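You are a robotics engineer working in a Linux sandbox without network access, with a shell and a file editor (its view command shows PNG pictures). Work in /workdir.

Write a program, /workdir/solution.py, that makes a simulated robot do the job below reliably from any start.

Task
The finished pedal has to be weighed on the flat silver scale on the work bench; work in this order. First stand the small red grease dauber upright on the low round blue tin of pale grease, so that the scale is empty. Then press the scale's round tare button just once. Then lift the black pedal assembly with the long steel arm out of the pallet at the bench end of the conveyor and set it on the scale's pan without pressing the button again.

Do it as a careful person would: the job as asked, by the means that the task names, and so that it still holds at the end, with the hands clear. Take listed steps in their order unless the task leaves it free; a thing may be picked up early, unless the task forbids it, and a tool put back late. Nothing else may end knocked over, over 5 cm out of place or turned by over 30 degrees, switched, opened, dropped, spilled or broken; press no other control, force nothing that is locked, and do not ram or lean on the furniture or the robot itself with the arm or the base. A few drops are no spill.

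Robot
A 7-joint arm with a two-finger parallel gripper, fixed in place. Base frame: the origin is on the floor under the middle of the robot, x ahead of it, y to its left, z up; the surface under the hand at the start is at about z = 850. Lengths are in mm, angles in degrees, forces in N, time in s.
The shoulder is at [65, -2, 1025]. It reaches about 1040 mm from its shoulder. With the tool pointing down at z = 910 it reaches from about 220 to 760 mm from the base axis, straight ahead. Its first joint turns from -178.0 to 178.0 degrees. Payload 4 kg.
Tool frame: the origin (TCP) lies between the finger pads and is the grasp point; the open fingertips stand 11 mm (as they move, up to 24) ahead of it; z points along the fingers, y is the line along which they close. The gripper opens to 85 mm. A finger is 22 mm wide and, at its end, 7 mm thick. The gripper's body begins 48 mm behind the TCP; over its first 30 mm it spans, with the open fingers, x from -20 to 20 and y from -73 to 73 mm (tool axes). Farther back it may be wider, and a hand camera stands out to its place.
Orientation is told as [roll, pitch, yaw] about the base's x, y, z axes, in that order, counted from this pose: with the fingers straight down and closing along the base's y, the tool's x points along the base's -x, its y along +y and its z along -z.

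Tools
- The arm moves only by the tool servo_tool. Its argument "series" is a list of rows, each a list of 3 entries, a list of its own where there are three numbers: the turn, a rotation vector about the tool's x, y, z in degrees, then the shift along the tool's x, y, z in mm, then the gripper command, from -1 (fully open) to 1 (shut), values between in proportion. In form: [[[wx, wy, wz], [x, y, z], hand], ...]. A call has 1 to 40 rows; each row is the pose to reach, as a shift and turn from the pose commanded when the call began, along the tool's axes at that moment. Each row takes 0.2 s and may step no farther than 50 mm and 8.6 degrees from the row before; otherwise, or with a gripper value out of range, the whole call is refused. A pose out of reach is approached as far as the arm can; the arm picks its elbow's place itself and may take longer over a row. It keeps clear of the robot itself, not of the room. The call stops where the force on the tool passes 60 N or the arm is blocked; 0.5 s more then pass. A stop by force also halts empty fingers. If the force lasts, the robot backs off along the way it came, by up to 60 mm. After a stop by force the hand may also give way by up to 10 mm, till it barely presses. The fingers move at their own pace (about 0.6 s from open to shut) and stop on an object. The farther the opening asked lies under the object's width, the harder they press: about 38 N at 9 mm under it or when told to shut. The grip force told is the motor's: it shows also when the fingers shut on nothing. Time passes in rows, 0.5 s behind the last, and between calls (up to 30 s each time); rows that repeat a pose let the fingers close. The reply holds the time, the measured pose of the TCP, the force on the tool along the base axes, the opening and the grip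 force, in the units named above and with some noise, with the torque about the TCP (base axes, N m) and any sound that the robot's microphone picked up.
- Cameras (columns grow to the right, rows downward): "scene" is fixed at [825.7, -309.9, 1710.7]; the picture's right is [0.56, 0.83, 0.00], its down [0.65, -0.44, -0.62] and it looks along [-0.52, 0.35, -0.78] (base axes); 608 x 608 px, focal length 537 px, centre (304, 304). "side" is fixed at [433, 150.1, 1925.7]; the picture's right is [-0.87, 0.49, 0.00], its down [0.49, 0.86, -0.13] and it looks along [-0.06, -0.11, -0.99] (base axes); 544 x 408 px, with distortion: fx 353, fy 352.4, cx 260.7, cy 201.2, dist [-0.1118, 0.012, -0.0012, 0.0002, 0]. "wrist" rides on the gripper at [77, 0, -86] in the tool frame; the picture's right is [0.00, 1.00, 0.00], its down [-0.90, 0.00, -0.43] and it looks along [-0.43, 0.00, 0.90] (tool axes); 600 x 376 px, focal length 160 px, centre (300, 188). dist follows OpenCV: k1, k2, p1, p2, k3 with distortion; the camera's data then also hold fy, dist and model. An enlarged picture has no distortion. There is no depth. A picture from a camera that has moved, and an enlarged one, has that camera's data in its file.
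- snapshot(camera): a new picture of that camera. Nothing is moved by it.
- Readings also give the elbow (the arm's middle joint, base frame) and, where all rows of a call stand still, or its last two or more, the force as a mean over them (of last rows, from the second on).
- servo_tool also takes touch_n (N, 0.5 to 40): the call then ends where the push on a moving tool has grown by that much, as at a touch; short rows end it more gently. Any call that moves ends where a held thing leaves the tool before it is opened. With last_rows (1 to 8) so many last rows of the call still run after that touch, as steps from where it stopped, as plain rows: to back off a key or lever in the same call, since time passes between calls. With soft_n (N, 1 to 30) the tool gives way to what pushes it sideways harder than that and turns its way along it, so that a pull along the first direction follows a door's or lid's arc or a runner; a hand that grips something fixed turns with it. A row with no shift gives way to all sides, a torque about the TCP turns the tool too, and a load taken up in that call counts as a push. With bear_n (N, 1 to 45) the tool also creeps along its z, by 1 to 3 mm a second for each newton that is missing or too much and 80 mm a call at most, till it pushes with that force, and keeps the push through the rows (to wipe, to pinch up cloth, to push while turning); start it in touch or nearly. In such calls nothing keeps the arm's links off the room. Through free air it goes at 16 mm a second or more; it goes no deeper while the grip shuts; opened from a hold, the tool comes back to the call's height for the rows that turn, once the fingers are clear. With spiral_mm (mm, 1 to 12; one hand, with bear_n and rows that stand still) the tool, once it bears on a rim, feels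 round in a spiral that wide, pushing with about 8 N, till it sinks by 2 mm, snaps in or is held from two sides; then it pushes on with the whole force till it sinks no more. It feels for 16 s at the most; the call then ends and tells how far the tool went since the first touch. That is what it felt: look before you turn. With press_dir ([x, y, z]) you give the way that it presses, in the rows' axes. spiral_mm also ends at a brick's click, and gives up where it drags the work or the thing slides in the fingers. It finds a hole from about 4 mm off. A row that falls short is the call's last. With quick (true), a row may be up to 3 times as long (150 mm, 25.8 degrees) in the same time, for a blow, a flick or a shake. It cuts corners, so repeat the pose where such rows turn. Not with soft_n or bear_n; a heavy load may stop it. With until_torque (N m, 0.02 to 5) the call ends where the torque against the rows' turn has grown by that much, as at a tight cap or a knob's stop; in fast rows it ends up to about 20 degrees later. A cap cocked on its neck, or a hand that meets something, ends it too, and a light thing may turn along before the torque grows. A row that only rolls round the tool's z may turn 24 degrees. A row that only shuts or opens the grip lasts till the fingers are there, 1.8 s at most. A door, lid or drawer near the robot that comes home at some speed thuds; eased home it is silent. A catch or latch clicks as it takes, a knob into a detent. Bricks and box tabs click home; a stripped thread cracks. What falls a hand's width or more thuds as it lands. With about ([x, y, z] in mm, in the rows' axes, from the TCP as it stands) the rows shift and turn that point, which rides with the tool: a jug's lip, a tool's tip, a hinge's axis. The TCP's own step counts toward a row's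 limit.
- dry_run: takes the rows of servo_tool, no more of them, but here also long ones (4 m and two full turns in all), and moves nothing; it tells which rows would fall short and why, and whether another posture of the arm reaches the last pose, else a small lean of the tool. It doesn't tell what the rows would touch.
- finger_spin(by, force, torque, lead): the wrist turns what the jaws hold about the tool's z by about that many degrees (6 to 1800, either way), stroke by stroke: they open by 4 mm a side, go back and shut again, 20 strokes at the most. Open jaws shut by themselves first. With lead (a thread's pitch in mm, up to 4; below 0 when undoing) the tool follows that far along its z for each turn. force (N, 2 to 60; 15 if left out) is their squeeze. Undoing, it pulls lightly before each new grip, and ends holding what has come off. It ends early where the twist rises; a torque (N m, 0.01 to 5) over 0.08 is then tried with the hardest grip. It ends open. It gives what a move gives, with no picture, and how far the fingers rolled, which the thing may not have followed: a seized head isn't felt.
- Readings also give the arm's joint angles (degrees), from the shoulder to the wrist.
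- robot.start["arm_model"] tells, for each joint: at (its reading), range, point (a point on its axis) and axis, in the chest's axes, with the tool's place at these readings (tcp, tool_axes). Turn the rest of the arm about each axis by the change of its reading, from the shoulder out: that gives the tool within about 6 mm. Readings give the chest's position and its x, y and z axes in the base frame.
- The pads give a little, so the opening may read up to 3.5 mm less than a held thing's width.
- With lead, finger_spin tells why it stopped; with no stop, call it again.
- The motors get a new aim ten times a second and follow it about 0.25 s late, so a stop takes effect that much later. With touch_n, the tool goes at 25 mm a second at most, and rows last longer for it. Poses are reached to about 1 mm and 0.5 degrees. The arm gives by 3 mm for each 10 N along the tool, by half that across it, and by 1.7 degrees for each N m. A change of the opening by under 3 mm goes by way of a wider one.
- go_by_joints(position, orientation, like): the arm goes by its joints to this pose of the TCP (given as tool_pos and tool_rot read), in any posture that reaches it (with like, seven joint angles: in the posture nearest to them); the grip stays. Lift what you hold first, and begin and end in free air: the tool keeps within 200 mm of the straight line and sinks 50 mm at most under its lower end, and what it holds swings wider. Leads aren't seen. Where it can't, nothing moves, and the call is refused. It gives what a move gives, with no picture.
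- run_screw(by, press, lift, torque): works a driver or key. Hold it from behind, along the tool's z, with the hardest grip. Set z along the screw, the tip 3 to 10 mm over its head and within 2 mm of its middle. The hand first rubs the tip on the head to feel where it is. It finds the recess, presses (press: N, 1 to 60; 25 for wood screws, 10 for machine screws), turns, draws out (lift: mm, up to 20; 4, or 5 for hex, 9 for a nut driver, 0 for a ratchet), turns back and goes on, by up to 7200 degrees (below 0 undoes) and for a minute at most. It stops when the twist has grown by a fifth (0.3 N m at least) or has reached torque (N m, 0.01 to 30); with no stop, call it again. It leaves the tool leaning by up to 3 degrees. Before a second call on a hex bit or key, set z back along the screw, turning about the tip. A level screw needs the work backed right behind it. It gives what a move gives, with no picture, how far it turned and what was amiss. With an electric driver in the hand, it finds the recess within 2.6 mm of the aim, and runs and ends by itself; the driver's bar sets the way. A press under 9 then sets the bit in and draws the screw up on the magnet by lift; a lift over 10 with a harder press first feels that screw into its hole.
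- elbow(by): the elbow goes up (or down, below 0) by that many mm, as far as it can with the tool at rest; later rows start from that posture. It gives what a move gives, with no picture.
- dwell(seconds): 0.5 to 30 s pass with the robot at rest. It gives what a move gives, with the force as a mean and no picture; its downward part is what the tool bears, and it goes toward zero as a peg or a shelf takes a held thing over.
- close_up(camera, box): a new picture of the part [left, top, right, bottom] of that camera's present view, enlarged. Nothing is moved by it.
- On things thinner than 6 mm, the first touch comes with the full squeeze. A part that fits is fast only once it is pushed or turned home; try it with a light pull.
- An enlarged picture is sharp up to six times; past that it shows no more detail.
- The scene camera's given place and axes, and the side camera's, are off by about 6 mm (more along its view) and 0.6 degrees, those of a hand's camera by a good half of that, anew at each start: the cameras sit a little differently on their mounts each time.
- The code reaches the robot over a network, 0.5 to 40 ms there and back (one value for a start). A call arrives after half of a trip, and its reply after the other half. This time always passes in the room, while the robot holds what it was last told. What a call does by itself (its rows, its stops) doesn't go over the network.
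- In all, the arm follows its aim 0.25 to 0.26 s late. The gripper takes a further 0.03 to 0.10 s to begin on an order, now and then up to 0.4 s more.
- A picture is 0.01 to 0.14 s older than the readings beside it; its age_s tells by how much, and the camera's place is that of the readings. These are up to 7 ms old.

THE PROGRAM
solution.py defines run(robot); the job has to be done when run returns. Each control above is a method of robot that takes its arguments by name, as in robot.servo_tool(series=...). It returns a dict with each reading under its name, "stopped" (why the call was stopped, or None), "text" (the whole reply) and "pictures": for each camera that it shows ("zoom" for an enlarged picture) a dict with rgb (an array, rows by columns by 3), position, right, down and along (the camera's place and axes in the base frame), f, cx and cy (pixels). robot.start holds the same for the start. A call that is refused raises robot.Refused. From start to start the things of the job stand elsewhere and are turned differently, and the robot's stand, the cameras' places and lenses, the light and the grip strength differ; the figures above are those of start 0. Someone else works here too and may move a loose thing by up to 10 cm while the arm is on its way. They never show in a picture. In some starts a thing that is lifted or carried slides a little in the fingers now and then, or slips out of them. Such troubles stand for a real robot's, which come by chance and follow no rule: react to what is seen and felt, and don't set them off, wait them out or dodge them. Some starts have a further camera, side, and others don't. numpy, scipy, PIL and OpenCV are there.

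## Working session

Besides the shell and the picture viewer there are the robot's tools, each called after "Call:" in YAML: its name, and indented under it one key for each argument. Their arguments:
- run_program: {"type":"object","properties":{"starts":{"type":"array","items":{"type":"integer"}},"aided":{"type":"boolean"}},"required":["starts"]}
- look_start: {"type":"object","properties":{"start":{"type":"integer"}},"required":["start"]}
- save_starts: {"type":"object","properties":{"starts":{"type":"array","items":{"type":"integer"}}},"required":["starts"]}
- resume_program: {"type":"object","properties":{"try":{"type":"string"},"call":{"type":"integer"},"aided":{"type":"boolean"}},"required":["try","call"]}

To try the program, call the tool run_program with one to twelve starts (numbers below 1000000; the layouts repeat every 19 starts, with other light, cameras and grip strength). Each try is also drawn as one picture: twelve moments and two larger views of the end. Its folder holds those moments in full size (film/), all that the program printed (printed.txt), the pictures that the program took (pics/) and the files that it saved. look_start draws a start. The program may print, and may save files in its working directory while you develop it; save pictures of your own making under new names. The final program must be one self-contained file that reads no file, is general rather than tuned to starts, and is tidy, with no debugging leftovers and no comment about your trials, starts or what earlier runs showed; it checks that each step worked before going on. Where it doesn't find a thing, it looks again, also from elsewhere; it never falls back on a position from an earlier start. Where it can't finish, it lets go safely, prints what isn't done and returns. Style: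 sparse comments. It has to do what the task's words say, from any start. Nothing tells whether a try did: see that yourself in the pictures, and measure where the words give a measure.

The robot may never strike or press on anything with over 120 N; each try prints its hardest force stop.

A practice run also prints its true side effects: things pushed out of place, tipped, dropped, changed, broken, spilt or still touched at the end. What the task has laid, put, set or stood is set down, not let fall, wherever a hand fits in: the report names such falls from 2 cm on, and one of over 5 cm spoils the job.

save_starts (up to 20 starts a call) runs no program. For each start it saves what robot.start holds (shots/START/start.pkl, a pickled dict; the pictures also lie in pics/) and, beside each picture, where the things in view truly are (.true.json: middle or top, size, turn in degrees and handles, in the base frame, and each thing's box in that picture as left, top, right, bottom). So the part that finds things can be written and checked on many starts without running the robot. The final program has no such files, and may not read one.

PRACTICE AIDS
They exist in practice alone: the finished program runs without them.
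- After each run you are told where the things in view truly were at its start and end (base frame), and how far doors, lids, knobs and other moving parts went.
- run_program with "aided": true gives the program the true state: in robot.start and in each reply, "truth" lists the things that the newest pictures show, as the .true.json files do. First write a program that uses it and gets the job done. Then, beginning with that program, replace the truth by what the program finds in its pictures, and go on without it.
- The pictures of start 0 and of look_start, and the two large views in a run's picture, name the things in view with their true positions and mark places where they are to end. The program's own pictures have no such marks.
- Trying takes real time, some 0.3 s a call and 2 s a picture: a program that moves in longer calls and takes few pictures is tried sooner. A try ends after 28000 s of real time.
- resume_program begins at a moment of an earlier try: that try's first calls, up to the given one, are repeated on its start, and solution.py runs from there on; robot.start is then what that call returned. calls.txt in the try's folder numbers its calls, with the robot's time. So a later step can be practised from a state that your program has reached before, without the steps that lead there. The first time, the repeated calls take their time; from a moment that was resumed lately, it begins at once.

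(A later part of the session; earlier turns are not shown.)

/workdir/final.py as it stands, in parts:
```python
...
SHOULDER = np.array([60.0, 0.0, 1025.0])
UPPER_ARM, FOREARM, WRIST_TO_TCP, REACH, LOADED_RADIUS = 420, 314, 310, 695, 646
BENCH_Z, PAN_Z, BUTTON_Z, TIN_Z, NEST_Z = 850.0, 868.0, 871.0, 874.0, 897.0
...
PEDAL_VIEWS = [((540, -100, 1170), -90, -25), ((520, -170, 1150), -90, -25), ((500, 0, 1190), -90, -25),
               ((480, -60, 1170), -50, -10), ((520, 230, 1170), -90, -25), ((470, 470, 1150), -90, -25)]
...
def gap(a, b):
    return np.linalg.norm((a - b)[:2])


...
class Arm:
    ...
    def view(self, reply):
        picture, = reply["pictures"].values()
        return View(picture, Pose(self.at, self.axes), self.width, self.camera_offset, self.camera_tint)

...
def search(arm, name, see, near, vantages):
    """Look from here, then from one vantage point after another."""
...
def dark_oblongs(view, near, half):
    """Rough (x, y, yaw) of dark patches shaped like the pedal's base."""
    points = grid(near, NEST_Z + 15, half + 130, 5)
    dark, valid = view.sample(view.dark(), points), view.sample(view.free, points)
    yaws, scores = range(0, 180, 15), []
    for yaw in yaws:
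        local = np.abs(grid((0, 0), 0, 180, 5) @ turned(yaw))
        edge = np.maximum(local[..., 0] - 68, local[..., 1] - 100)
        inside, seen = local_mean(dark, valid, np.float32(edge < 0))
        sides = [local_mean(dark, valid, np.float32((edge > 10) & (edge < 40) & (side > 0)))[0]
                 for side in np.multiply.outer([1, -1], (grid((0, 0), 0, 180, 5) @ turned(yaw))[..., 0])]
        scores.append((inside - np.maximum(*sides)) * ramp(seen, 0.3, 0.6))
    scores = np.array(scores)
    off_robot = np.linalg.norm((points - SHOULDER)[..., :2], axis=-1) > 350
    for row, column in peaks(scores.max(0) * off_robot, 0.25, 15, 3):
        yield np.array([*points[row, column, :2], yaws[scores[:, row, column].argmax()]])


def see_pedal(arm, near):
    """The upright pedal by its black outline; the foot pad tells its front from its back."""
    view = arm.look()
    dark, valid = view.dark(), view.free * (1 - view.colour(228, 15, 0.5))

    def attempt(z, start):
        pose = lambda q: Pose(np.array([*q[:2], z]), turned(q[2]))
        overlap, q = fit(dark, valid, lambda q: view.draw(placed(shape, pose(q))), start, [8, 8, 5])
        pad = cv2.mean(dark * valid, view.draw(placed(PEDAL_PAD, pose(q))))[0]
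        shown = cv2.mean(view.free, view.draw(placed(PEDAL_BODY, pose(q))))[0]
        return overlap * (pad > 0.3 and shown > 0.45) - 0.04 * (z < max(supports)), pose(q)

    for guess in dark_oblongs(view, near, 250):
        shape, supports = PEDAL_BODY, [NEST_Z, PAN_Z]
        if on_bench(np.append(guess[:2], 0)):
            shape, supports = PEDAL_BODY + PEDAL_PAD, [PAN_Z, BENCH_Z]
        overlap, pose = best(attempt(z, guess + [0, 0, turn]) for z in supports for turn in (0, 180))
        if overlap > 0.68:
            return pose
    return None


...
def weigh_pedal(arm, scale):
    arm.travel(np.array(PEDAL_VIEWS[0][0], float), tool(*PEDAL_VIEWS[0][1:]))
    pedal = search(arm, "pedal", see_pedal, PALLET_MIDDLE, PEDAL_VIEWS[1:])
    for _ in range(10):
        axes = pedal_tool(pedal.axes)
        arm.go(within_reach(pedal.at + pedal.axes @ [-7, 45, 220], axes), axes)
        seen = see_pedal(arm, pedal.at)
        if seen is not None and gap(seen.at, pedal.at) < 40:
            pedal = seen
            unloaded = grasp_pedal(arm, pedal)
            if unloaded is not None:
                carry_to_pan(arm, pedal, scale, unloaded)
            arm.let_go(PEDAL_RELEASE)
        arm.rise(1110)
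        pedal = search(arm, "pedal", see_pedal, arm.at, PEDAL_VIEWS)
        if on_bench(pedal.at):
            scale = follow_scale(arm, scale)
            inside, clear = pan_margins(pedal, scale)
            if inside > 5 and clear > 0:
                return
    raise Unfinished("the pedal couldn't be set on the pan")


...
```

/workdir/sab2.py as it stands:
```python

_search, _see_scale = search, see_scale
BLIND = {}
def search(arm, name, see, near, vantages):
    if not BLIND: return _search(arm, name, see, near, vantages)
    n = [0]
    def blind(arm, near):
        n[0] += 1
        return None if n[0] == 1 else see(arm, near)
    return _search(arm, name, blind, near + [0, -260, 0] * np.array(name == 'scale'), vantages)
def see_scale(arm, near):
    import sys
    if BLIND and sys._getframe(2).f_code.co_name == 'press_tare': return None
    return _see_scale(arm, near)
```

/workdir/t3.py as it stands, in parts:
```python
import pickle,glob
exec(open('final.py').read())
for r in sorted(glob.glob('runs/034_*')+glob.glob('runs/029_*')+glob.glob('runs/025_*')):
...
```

View /workdir/v/fp.png

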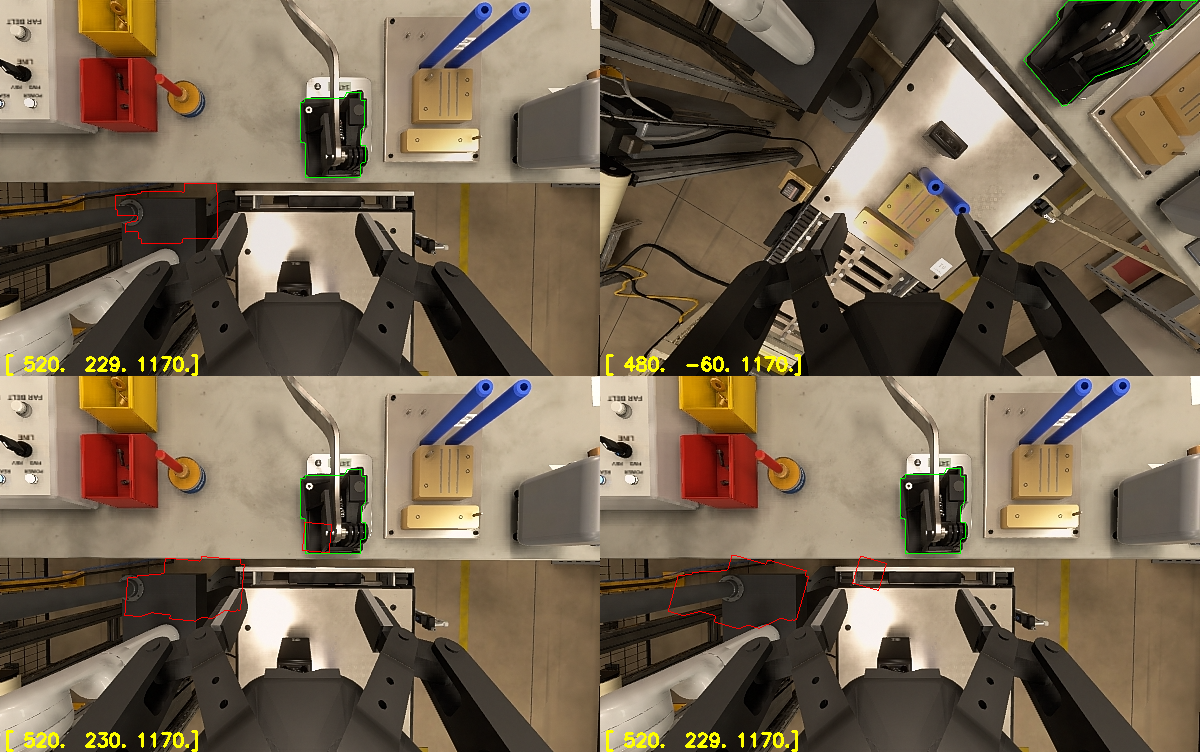

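```bash
cd /workdir && python - <<'E'
s=open('final.py').read()
R=[("UPPER_ARM, FOREARM, WRIST_TO_TCP, REACH, LOADED_RADIUS = 420, 314, 310, 695, 646","UPPER_ARM, FOREARM, WRIST_TO_TCP, REACH, LOADED_RADIUS, STAND_RADIUS = 420, 314, 310, 695, 646, 350"),
("[..., :2], axis=-1) > 350","[..., :2], axis=-1) > STAND_RADIUS"),
("        if overlap > 0.68:\n","        if overlap > 0.68 and gap(pose.at, SHOULDER) > STAND_RADIUS:\n"),
('''        pedal = search(arm, "pedal", see_pedal, arm.at, PEDAL_VIEWS)''','''        pedal = search(arm, "pedal", see_pedal, arm.at, sorted(PEDAL_VIEWS, key=lambda view: gap(view[0], arm.at)))''')]
for a,b in R:
    assert s.count(a)==1,a
    s=s.replace(a,b)
open('final.py','w').write(s)
E
awk 'length>120' final.py; cp final.py final_v5.py; cat final.py sab2.py harness.py | sed 's/^BLIND = {}/BLIND = {1}/' > solution.py
```

```text
(no output)
```

Call:
run_program:
  starts: [105,109]
  aided: true

```text
start 105: the program ran to its end; ended at 163 s after 138 calls; force stops 0; side effects: none; picture: runs/061_start105/film.png
truly, at the start (base frame, mm): grease dauber middle [573.0, 475.0, 903.0], turned -116.0 degrees; grease tin middle [223.0, 485.0, 862.0], turned 101.0 degrees; parts scale tare button middle [563.0, 516.0, 869.0], slid to -0.0 (shut 0.0, open 2.0); pedal assembly middle [575.0, -148.0, 955.0], turned 180.0 degrees; parts scale pan top [618.0, 412.0, 868.0], turned 180.0 degrees; pedal arm middle [522.0, -16.0, 992.0], turned to -0.0 degrees (shut 0.0, open 13.0); black block middle [507.0, 47.0, 918.0], turned 180.0 degrees; fixture pallet middle [585.0, -50.0, 921.0], turned 180.0 degrees
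truly, at the end (base frame, mm): grease dauber middle [220.0, 486.0, 909.0], turned -92.0 degrees; grease tin middle [223.0, 485.0, 862.0], turned 101.0 degrees; parts scale tare button middle [563.0, 516.0, 869.0], slid to -0.0 (shut 0.0, open 2.0); pedal assembly middle [594.0, 387.0, 926.0], turned -180.0 degrees; parts scale pan top [618.0, 412.0, 868.0], turned 180.0 degrees; pedal arm middle [541.0, 519.0, 963.0], turned to -0.0 degrees (shut 0.0, open 13.0); parts scale middle [618.0, 430.0, 859.0], turned 180.0 degrees
truly, parts that move: parts scale tare button slides from 0 (shut) to 2 (open) mm: -0 at the start, -0 to 1.5 on the way, -0 at the end; pedal arm turns from 0 (shut) to 13 (open) degrees: -0 at the start, -0 to -0 on the way, -0 at the end; line direction switch turns from -40 (shut) to 40 (open) degrees: -40 at the start, -40 to -40 on the way, -40 at the end; far belt button slides from 0 (shut) to 4 (open) mm: -0 at the start, -0 to -0 on the way, -0 at the end

start 109: the program ran to its end; ended at 75 s after 79 calls; force stops 0; side effects: none; picture: runs/061_start109/film.png
truly, at the start (base frame, mm): grease dauber middle [354.0, 619.0, 903.0], turned -42.0 degrees; grease tin middle [171.0, 470.0, 862.0], turned 72.0 degrees; pedal assembly middle [525.0, -98.0, 955.0], turned 180.0 degrees; parts scale pan top [400.0, 613.0, 868.0], turned 180.0 degrees; parts bin middle [30.0, 540.0, 885.0], turned 180.0 degrees; cap screw middle [19.0, 521.0, 859.0], turned 98.0 degrees; cap screw middle [65.0, 541.0, 859.0], turned -12.0 degrees; line direction switch middle [-125.0, 550.0, 947.0], turned to -40.0 degrees (shut -40.0, open 40.0); cap screw middle [32.0, 564.0, 859.0], turned 112.0 degrees; cap screw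 middle [43.0, 579.0, 859.0], turned -70.0 degrees; cap screw middle [48.0, 603.0, 859.0], turned -82.0 degrees; cap screw middle [-4.0, 583.0, 859.0], turned 4.0 degrees; far belt button middle [-125.0, 635.0, 943.0], slid to -0.0 (shut 0.0, open 4.0); ram switch middle [-220.0, 550.0, 947.0], turned to -40.0 degrees (shut -40.0, open 40.0)
truly, at the end (base frame, mm): grease dauber middle [168.0, 472.0, 909.0], turned -29.0 degrees; grease tin middle [171.0, 470.0, 862.0], turned 72.0 degrees; pedal assembly middle [525.0, -98.0, 955.0], turned 180.0 degrees; parts scale pan top [400.0, 613.0, 868.0], turned 180.0 degrees; black block middle [457.0, 97.0, 918.0], turned 180.0 degrees; pedal arm middle [472.0, 34.0, 992.0], turned to -0.0 degrees (shut 0.0, open 13.0); parts scale middle [400.0, 631.0, 859.0], turned 180.0 degrees
truly, parts that move: line direction switch turns from -40 (shut) to 40 (open) degrees: -40 at the start, -40 to -40 on the way, -40 at the end; far belt button slides from 0 (shut) to 4 (open) mm: -0 at the start, -0 to -0 on the way, -0 at the end; ram switch turns from -40 (shut) to 40 (open) degrees: -40 at the start, -40 to -40 on the way, -40 at the end; parts scale tare button slides from 0 (shut) to 2 (open) mm: -0 at the start, -0 to -0 on the way, -0 at the end; pedal arm turns from 0 (shut) to 13 (open) degrees: -0 at the start, -0 to -0 on the way, -0 at the end
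Not done: press the tare button, set the pedal on the pan (the scale wasn't found).
```

```bash
cd /workdir && cp final.py solution.py && python rs.py 061 | cut -c1-700
```

```text
== runs/061_start105 
CAL [ 2.6 -1.2 -5.8] t1.0(-3,1) d0.98(-3,-1) d0.98(-1,0) d0.98(-1,-0) 
  !!carry_to_tin<stand_dauber 23.5 [329.7 483.6 953.6] [-0.7  0.5  0.1] [-0.07, -0.11, -0.02] 0.0 ['stopped in row 14: the held thing left the tool;'] J[62, 29, -5, 87, 12, 5
 t1.0(-3,1) d0.98(-2,-0) d0.98(-0,-0) d(NONE) d0.98(-2,0) d0.98(-1,-0) d0.98(-0,0) t0.79(-0,-1) t0.99(-3,1) d0.86(-3,1) s-0.02(NONE) s0.12(NONE) s0.9(-6,-2) s(NONE) p0.83(2,2) p0.86(2,1) S0 S0 S0 s-0.02(NONE) p0.72(-0,7) s0.75(1,3) draws 5
== runs/061_start109 Not done: press the tare button, set the pedal on the pan (the scale wasn't found).
CAL [ 1.6 -4.3 -4.6] t1.0(-3,1) d0.98(-1,2) d0.98(-0,1) d0.98(0,0) t0.86(0,1) t0.94(-3,1) d0.95(-3,1) s0.11(NONE) s0.06(NONE) s-0.02(NONE) s0.06(NONE) s0.02(NONE) s0.17(NONE) draws 0
```

```bash
cd /workdir && cmp final.py solution.py; wc -l final.py; cat final.py | sed -n 1,450p
```

```text
851 final.py
"""Stand the grease dauber on its tin, tare the scale, then set the pedal assembly on the pan."""
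import itertools
from collections import namedtuple

import cv2
import numpy as np
from scipy.ndimage import binary_fill_holes, maximum_filter
from scipy.optimize import minimize
from scipy.spatial.transform import Rotation

UP = np.array([0.0, 0.0, 1.0])
DOWN = np.diag([-1.0, 1.0, -1.0])
SHOULDER = np.array([60.0, 0.0, 1025.0])
UPPER_ARM, FOREARM, WRIST_TO_TCP, REACH, LOADED_RADIUS, STAND_RADIUS = 420, 314, 310, 695, 646, 350
BENCH_Z, PAN_Z, BUTTON_Z, TIN_Z, NEST_Z = 850.0, 868.0, 871.0, 874.0, 897.0
BENCH_MIDDLE, PALLET_MIDDLE = np.array([420.0, 500.0, BENCH_Z]), np.array([570.0, -120.0, NEST_Z])

# Places to look from: TCP, yaw, tilt.
BENCH_VIEWS = [((340, 450, 1150), 10, 0), ((480, 450, 1120), 10, 14), ((330, 620, 1080), 35, 16),
               ((280, 380, 1100), 20, 0), ((430, 540, 1030), 25, 6), ((560, 380, 1040), 5, 8)]
PEDAL_VIEWS = [((540, -100, 1170), -90, -25), ((520, -170, 1150), -90, -25), ((500, 0, 1190), -90, -25),
               ((480, -60, 1170), -50, -10), ((520, 230, 1170), -90, -25), ((470, 470, 1150), -90, -25)]

Pose = namedtuple("Pose", "at axes")
Release = namedtuple("Release", "touch deepest opening")
DAUBER_RELEASE, PEDAL_RELEASE = Release(3, BENCH_Z + 20, 56), Release(10, BENCH_Z + 80, 17)


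class Unfinished(Exception):
    pass


# Geometry

def gap(a, b):
    return np.linalg.norm((a - b)[:2])


def heading(v):
    return np.degrees(np.arctan2(v[1], v[0]))


def angle_between(axes, other):
    return np.degrees(Rotation.from_matrix(axes.T @ other).magnitude())


def turned(yaw, pitch=0.0):
    return Rotation.from_euler("ZY", [yaw, pitch], degrees=True).as_matrix()


def tool(yaw, tilt):
    """Tool axes; a positive tilt leans the fingers away from the camera's side, toward the yaw."""
    return turned(yaw, -tilt) @ DOWN


def outward(at, tilt):
    return tool(heading(at - SHOULDER) - 30, tilt)


def stretch(at, axes):
    return np.linalg.norm(at - WRIST_TO_TCP * axes[:, 2] - SHOULDER)


def posture(at, axes):
    """Joint angles for this pose with the elbow up."""
    wrist, length = at - WRIST_TO_TCP * axes[:, 2] - SHOULDER, stretch(at, axes)
    slope = np.degrees(np.arccos(wrist[2] / length))
    at_shoulder, at_wrist = [np.degrees(np.arccos(np.clip((length ** 2 + a ** 2 - b ** 2) / (2 * length * a), -1, 1)))
                             for a, b in ((UPPER_ARM, FOREARM), (FOREARM, UPPER_ARM))]
    hand = turned(heading(wrist), slope + at_wrist).T @ axes
    swing, bend, roll = heading(hand[:, 2]), np.degrees(np.arccos(np.clip(hand[2, 2], -1, 1))), heading(hand[2])
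    return [heading(wrist), slope - at_shoulder, 0, at_shoulder + at_wrist, -swing, bend, roll]


def reachable(at, axes, wrist_bend=110):
    return 280 < stretch(at, axes) < REACH and posture(at, axes)[5] < wrist_bend


def tilt_for(*points):
    return next((t for t in range(0, 40, 2) if all(stretch(p, outward(p, t)) < REACH for p in points)), 40)


def within_reach(at, axes, way=None):
    way = (SHOULDER - at) * [1, 1, 0] if way is None else way
    options = [at + way / np.linalg.norm(way) * k for k in sorted(range(-250, 255, 5), key=abs)]
    return next((p for p in options if reachable(p, axes, wrist_bend=116)), at)


def box(x0, x1, y0, y1, z0, z1):
    return np.array(list(itertools.product((x0, x1), (y0, y1), (z0, z1))), float)


def circle(radius, z=0.0):
    return np.array([[radius * np.cos(a), radius * np.sin(a), z] for a in np.radians(range(0, 360, 10))])


def placed(solids, pose):
    return [solid @ pose.axes.T + pose.at for solid in solids]


def mirrored(solids):
    return solids + [solid * [1, -1, 1] for solid in solids]


# Shapes as convex solids. The pedal's y runs along its steel arm; the scale's origin is its button.

DAUBER_HANDLE = [np.vstack([circle(8, 12), circle(10.7, 16), circle(10.7, 67), circle(8, 70)])]
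DAUBER_FOOT = [np.vstack([circle(18, 0), circle(18, 12)])]
LYING_PITCH, RIGHTING_LEAN = 97, 35
PEDAL_BODY = [box(-76, 55, -7, 90, 0, 8), box(-64, 51, -98, 100, 0, 7), box(40, 75, -97, -20, 0, 9),
              box(-26, -8, -89, 48, 0, 83), box(-26, 44, -75, -46, 0, 114), box(10, 50, -3, 47, 0, 98),
              box(20, 49, -50, 72, 0, 80)]
PEDAL_PAD = [box(-155, -105, 245, 293, 120, 125)]
PEDAL_HALF_BASE, PEDAL_WEIGHT_AT = np.array([76, 100]), np.array([-19, 54, 0])
PEDAL_GRIP, PEDAL_TILT = np.array([-7, 46, 93]), -25
PAN_MIDDLE, PAN_HALF = np.array([55, -104, PAN_Z - BUTTON_Z]), np.array([73, 70])
OPEN_PADS = mirrored([np.vstack([box(-10.5, 10.5, 43, 50.5, -27, 7), box(-6.5, 6.5, 43, 50.5, -27, 11)])])
AROUND_TIPS = mirrored([box(-25, 25, 25, 52, 3, 31)])


def gripper_solids(opening):
    half, tip = opening / 2, 24 - 13 * (opening / 85) ** 2
    return mirrored([box(-13, 14, half - 2, half + 14, tip - 40, tip + 2),
                     box(-16, 14, half - 1, half + 34, tip - 60, tip - 34),
                     box(-20, 20, half / 2, half + 42, -90, tip - 48), box(-30, 24, 0, 38, -100, -56)])


# Pictures

def ramp(values, low, high):
    return np.clip((values - low) / (high - low), 0, 1).astype(np.float32)


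class View:
    """A picture of the wrist camera; free is 1 where the gripper doesn't hide the room."""

    def __init__(self, picture, hand, opening, offset, tint):
        self.rgb = (picture["rgb"] / (255 * tint)).astype(np.float32)
        self.hue, self.sat, self.val = cv2.split(cv2.cvtColor(self.rgb, cv2.COLOR_RGB2HSV))
        self.eye = np.array(picture["position"], float) + hand.axes @ offset
        self.axes = np.array([picture["right"], picture["down"], picture["along"]], float)
        self.focal = picture["f"]
        self.centre = np.array([picture["cx"], picture["cy"]]) - 0.5
        self.free = 1 - self.draw(placed(gripper_solids(opening), hand)).astype(np.float32)

    def pixels(self, points):
        local = (points - self.eye) @ self.axes.T
        return self.centre + self.focal * local[..., :2] / np.maximum(local[..., 2:], 1.0)

    def point(self, pixel, z):
        ray = np.append((pixel - self.centre) / self.focal, 1) @ self.axes
        return self.eye + ray * (z - self.eye[2]) / min(ray[2], -1e-3)

    def pixels_per_mm(self, at):
        return self.focal / max((at - self.eye) @ self.axes[2], 1.0)

    def draw(self, solids):
        mask = np.zeros(self.val.shape, np.uint8)
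        for solid in solids:
            corners = np.round(np.clip(self.pixels(solid), -1e4, 1e4) * 16).astype(np.int32)
            cv2.fillConvexPoly(mask, cv2.convexHull(corners), 1, shift=4)
        return mask

    def sample(self, image, points):
        uv = np.clip(self.pixels(points), -1e4, 1e4).astype(np.float32)
        return cv2.remap(image, uv[..., 0], uv[..., 1], cv2.INTER_LINEAR)

    def colour(self, hue, spread, sat):
        off = np.abs((self.hue - hue + 180) % 360 - 180)
        return ramp(off, spread + 3, spread - 3) * ramp(self.sat, sat - 0.1, sat + 0.1) * ramp(self.val, 0.06, 0.12)

    def red(self):
        return self.colour(0, 14, 0.36)

    def dark(self):
        light = np.percentile(self.val[self.free > 0], 75)
        return ramp(self.val, 0.65 * light, 0.4 * light)

    def cast(self):
        grey = np.median(self.rgb[(self.free > 0) & (self.sat < 0.4) & (self.dark() == 0)], axis=0)
        return grey / grey.mean()


def grid(centre, z, half, step):
    ticks = step * np.arange(-np.ceil(half / step), np.ceil(half / step) + 1)
    return np.stack(np.broadcast_arrays(centre[0] + ticks[None, :], centre[1] + ticks[:, None], z), -1)


def ring(inner, outer, step):
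    radius = np.linalg.norm(grid((0, 0), 0, outer, step), axis=-1)
    return ramp(radius, inner - step / 2, inner + step / 2) * ramp(radius, outer + step / 2, outer - step / 2)


def local_mean(image, valid, kernel):
    """Mean of the visible part under the kernel, and how large that part is."""
    total, seen = [cv2.filter2D(layer, -1, kernel / kernel.sum(), borderType=cv2.BORDER_CONSTANT)
                   for layer in (image * valid, valid)]
    return total / np.maximum(seen, 0.02), seen


def peaks(score, least, size, count):
    found = np.argwhere((score >= least) & (score == maximum_filter(score, size)))
    return sorted(map(tuple, found), key=lambda index: -score[index])[:count]


def fit(evidence, valid, outline, start, steps):
    """How well the mask outline(q) can be made to cover the evidence (0 to 1), and that q."""
    weight = (1 - 2 * evidence) * valid

    def cost(q):
        mask = outline(q)
        return cv2.mean(weight, mask)[0] * cv2.countNonZero(mask)

    q, steps = np.array(start, float), np.array(steps, float)
    for size in (1, -0.5):
        simplex = np.vstack([np.zeros(len(q)), size * np.eye(len(q))])
        q = q + steps * minimize(lambda s: cost(q + s * steps), simplex[0], method="Nelder-Mead",
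                                 options=dict(initial_simplex=simplex, xatol=0.03, fatol=np.inf)).x
    mask = outline(q)
    margin = 2 * int(np.sqrt(mask.sum()) / 12) + 3
    around = cv2.dilate(mask, np.ones((margin, margin))) * valid
    return (evidence * mask * valid).sum() / max((np.maximum(evidence, mask) * around).sum(), 1), q


def best(scored):
    return max(scored, key=lambda entry: entry[0], default=(0, None))


# The arm

class Arm:
    def __init__(self, robot):
        self.robot, self.opening = robot, 85
        self.camera_offset, self.camera_tint = np.zeros(3), np.ones(3)
        self.note(robot.start)

    def note(self, reply):
        self.at = np.array(reply["tool_pos"], float)
        self.axes = Rotation.from_euler("xyz", reply["tool_rot"], degrees=True).as_matrix() @ DOWN
        self.force = np.array(reply.get("mean force", reply["force"]))
        self.torque = np.array(reply["wrist_torque"])
        self.width, self.text = reply["grip_width"], reply["text"]
        return not reply["stopped"]

    def holding(self):
        return self.opening == 0 and self.width > 6

    def shift(self, by=(0, 0, 0), turn=(0, 0, 0), step=40, hold=1, opening=None, eased=False, **options):
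        """Move by a shift and a rotation vector in base axes; False if the move was stopped."""
        self.opening = self.opening if opening is None else opening
        by, turn = self.axes.T @ by, self.axes.T @ turn
        rows = max(np.linalg.norm(by) / step, np.linalg.norm(turn) / 7.5) * (np.pi / 2 if eased else 1)
        rows = int(np.clip(np.ceil(rows), 1, 40 - hold))
        shares = np.minimum(np.arange(1, rows + hold + 1) / rows, 1)
        shares = np.sin(np.pi / 2 * shares) ** 2 if eased else shares
        series = [[(turn * s).tolist(), (by * s).tolist(), 1 - 2 * self.opening / 85] for s in shares]
        return self.note(self.robot.servo_tool(series=series, **options))

    def go(self, at, axes=None, **options):
        turn = np.zeros(3) if axes is None else Rotation.from_matrix(axes @ self.axes.T).as_rotvec(degrees=True)
        return self.shift(at - self.at, turn, **options)

    def glide(self, at, axes):
        """Carry a heavy load with a gentle start and stop; False if it doesn't arrive in the fingers."""
        step = np.clip(1.8 * np.sqrt(np.linalg.norm(at - self.at)), 1, 40)
        return self.go(at, axes, step=step, eased=True) and self.holding()

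    def rise(self, z):
        above = np.array([*self.at[:2], max(z, self.at[2])])
        self.go(within_reach(above, self.axes), opening=0 if self.holding() else 85, hold=3)

    def travel(self, at, axes):
        """Cross at a safe height and by the joints, so that the arm arrives untwisted."""
        self.rise(1140)
        high = within_reach(np.array([*at[:2], max(at[2], 1140)]), axes)
        orientation = Rotation.from_matrix(axes @ DOWN).as_euler("xyz", degrees=True)
        try:
            self.note(self.robot.go_by_joints(position=high.tolist(), orientation=orientation.tolist(),
                                              like=[float(angle) for angle in posture(high, axes)]))
        except self.robot.Refused:
            self.go(high, axes)
        if np.linalg.norm(at - self.at) > 5:
            self.go(at, axes)

    def approach(self, at, axes, opening=85):
        """Go straight if the tool needn't turn far, else by a safe height."""
        if angle_between(axes, self.axes) < 75:
            self.go(at, axes, opening=opening)
        else:
            self.travel(at, axes)

    def let_go(self, release):
        """Lower what is held until the same touch comes twice, then open and draw the fingers clear."""
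        for _ in range(6):
            before = self.at[2]
            if self.holding():
                self.shift(UP * min(release.deepest - before, -4), step=2.5, touch_n=release.touch)
            if before - self.at[2] < 5:
                break
        self.shift(opening=max(self.opening, release.opening), hold=2)
        self.shift(65 * UP, step=15)

    def view(self, reply):
        picture, = reply["pictures"].values()
        return View(picture, Pose(self.at, self.axes), self.width, self.camera_offset, self.camera_tint)

    def look(self):
        return self.view(self.robot.snapshot(camera="wrist"))

    def zoom(self, view, at, half):
        size = np.array(view.val.shape[::-1])
        part = size * np.clip(2 * half * view.pixels_per_mm(at) / size[1], 1 / 6, 1)
        corner = np.clip(view.pixels(at) - part / 2, 0, size - part)
        return self.view(self.robot.close_up(camera="wrist", box=[int(v) for v in (*corner, *(corner + part))]))


def calibrate(arm):
    """Take the camera's colour cast from the bench, and its true place from the open fingertips."""
    for at, yaw, tilt in BENCH_VIEWS[:3]:
        arm.travel(np.array(at, float), tool(yaw, tilt))
        view = arm.look()
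        arm.camera_tint = arm.camera_tint * view.cast()
        close = arm.zoom(view, arm.at + 5 * arm.axes[:, 2], 42)
        pads = lambda q: close.draw(placed(OPEN_PADS, Pose(arm.at - arm.axes @ q, arm.axes)))
        around = close.draw(placed(AROUND_TIPS, Pose(arm.at, arm.axes)))
        overlap, offset = fit(close.dark(), around, pads, [0, 0, 0], [2, 2, 2])
        if overlap > 0.86:
            arm.camera_offset = offset
            return


def search(arm, name, see, near, vantages):
    """Look from here, then from one vantage point after another."""
    found = see(arm, near)
    for at, yaw, tilt in vantages:
        if found is None:
            arm.travel(np.array(at, float), tool(yaw, tilt))
            found = see(arm, near)
    if found is None:
        raise Unfinished(f"the {name} wasn't found")
    return found


def on_bench(at):
    return np.all(np.abs(at - BENCH_MIDDLE)[:2] < [340, 320])


# Finding the dauber

def upright(pose):
    return pose.axes[2, 2] > 0.9


def dauber_pose(q, z):
    """Standing at (x, y), or lying with its handle there and turned by a third value."""
    if len(q) == 2:
        return Pose(np.array([*q, z]), np.eye(3))
    axes = turned(q[2], LYING_PITCH)
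    return Pose(np.array([*q[:2], z + 14]) - 42 * axes[:, 2], axes)


def red_spots(view):
    """Red things of about the dauber's size that are in full view."""
    _, labels, stats, centres = cv2.connectedComponentsWithStats((view.red() > 0.5).astype(np.uint8))
    cut_off = labels[cv2.erode(view.free, np.ones((3, 3)), borderValue=0) == 0]
    for label, area in enumerate(stats[:, cv2.CC_STAT_AREA]):
        if label and area >= 12 and label not in cut_off:
            at = view.point(centres[label], PAN_Z + 30)
            if on_bench(at) and 200 < area / view.pixels_per_mm(at) ** 2 < 4000:
                yield at


def fit_dauber(view, spot, supports):
    """The best fit of the red handle, standing or lying on one of these heights."""
    red, pixel = binary_fill_holes(view.red() > 0.5).astype(np.float32), view.pixels(spot)

    def handle(pose):
        foot_in_front = (view.eye - pose.at) @ pose.axes[:, 2] < 12
        return view.draw(placed(DAUBER_HANDLE, pose)) & ~view.draw(placed(DAUBER_FOOT, pose) * int(foot_in_front))

    def attempt(z, start):
        overlap, q = fit(red, view.free, lambda q: handle(dauber_pose(q, z)), start, [3, 3, 20][:len(start)])
        return overlap, dauber_pose(q, z)

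    def beige_foot(pose):
        foot = view.draw(placed(DAUBER_FOOT, pose)) * (red < 0.1) > 0
        return foot.any() and np.median((view.rgb[foot, 0] - view.rgb[foot, 2]) / (view.val[foot] + 0.05)) > 0.03

    standing = best(attempt(z, view.point(pixel, z + 42)[:2]) for z in supports)
    if standing[0] > 0.9:
        return standing
    lying = [attempt(z, [*view.point(pixel, z + 14)[:2], yaw]) for z in supports for yaw in range(0, 360, 60)]
    return best([standing] + [(overlap - 0.15 + 0.12 * beige_foot(pose), pose) for overlap, pose in lying])


def see_dauber(arm, near, tin):
    view = arm.look()
    for spot in sorted(red_spots(view), key=lambda at: gap(at, near))[:3]:
        on_tin = gap(view.point(view.pixels(spot), TIN_Z + 42), tin) < 35
        overlap, pose = fit_dauber(arm.zoom(view, spot, 60), spot, [TIN_Z] if on_tin else [PAN_Z, BENCH_Z])
        if overlap > 0.72:
            return pose
    return None


def still_there(arm, dauber):
    view = arm.look()
    return cv2.mean(view.red(), view.draw(placed(DAUBER_HANDLE, dauber)))[0] > 0.45


# Finding the tin and the scale

def grease_discs(view, near, half):
    """Yellowish discs of the tin's size, each with the share of its rim that shows as one."""
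    step = max(1, half / 200)
    points = grid(near, TIN_Z, half, step)
    grease, clear = view.colour(42, 24, 0.18), view.free * (1 - view.red())
    flat, valid = view.sample(grease, points), view.sample(clear, points)
    inside, _ = local_mean(flat, valid, ring(22, 39, step))
    outside, seen = local_mean(flat, valid, ring(41, 52, step))
    for index in peaks((inside - outside) * (seen > 0.3), 0.4, 15, 8):
        circles = points[index] + np.array([circle(34), circle(47)])
        shown, (inner, outer) = view.sample(clear, circles).min(0), view.sample(grease, circles)
        if on_bench(points[index]):
            yield 0.5 + np.mean((inner * (1 - outer) - 0.5) * shown), points[index]


def see_tin(arm, near):
    view = arm.look()
    rim, at = best(grease_discs(view, near, 350))
    if rim > 0.6:
        rim, at = best(grease_discs(arm.zoom(view, at, 70), at, 60))
    return at if rim > 0.69 else None


def dark_discs(view, near, half):
    """Dark discs of the button's size, each with its contrast all round."""
    step = max(0.75, half / 200)
    points = grid(near, BUTTON_Z, half, step)
    light = np.log(view.val + 0.02)
    flat, valid = view.sample(light, points), view.sample(view.free, points)
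    inside, seen = local_mean(flat, valid, ring(4, 8.5, step))
    outside, _ = local_mean(flat, valid, ring(9.5, 14, step))
    for index in peaks((outside - inside) * (seen > 0.8), 0.1, 9, 40):
        inner, outer = view.sample(light, points[index] + np.array([circle(7), circle(12)]))
        yield np.percentile(outer - inner, 15), points[index]


def button_near(view, near):
    """The dark disc with a light letter in its middle."""
```

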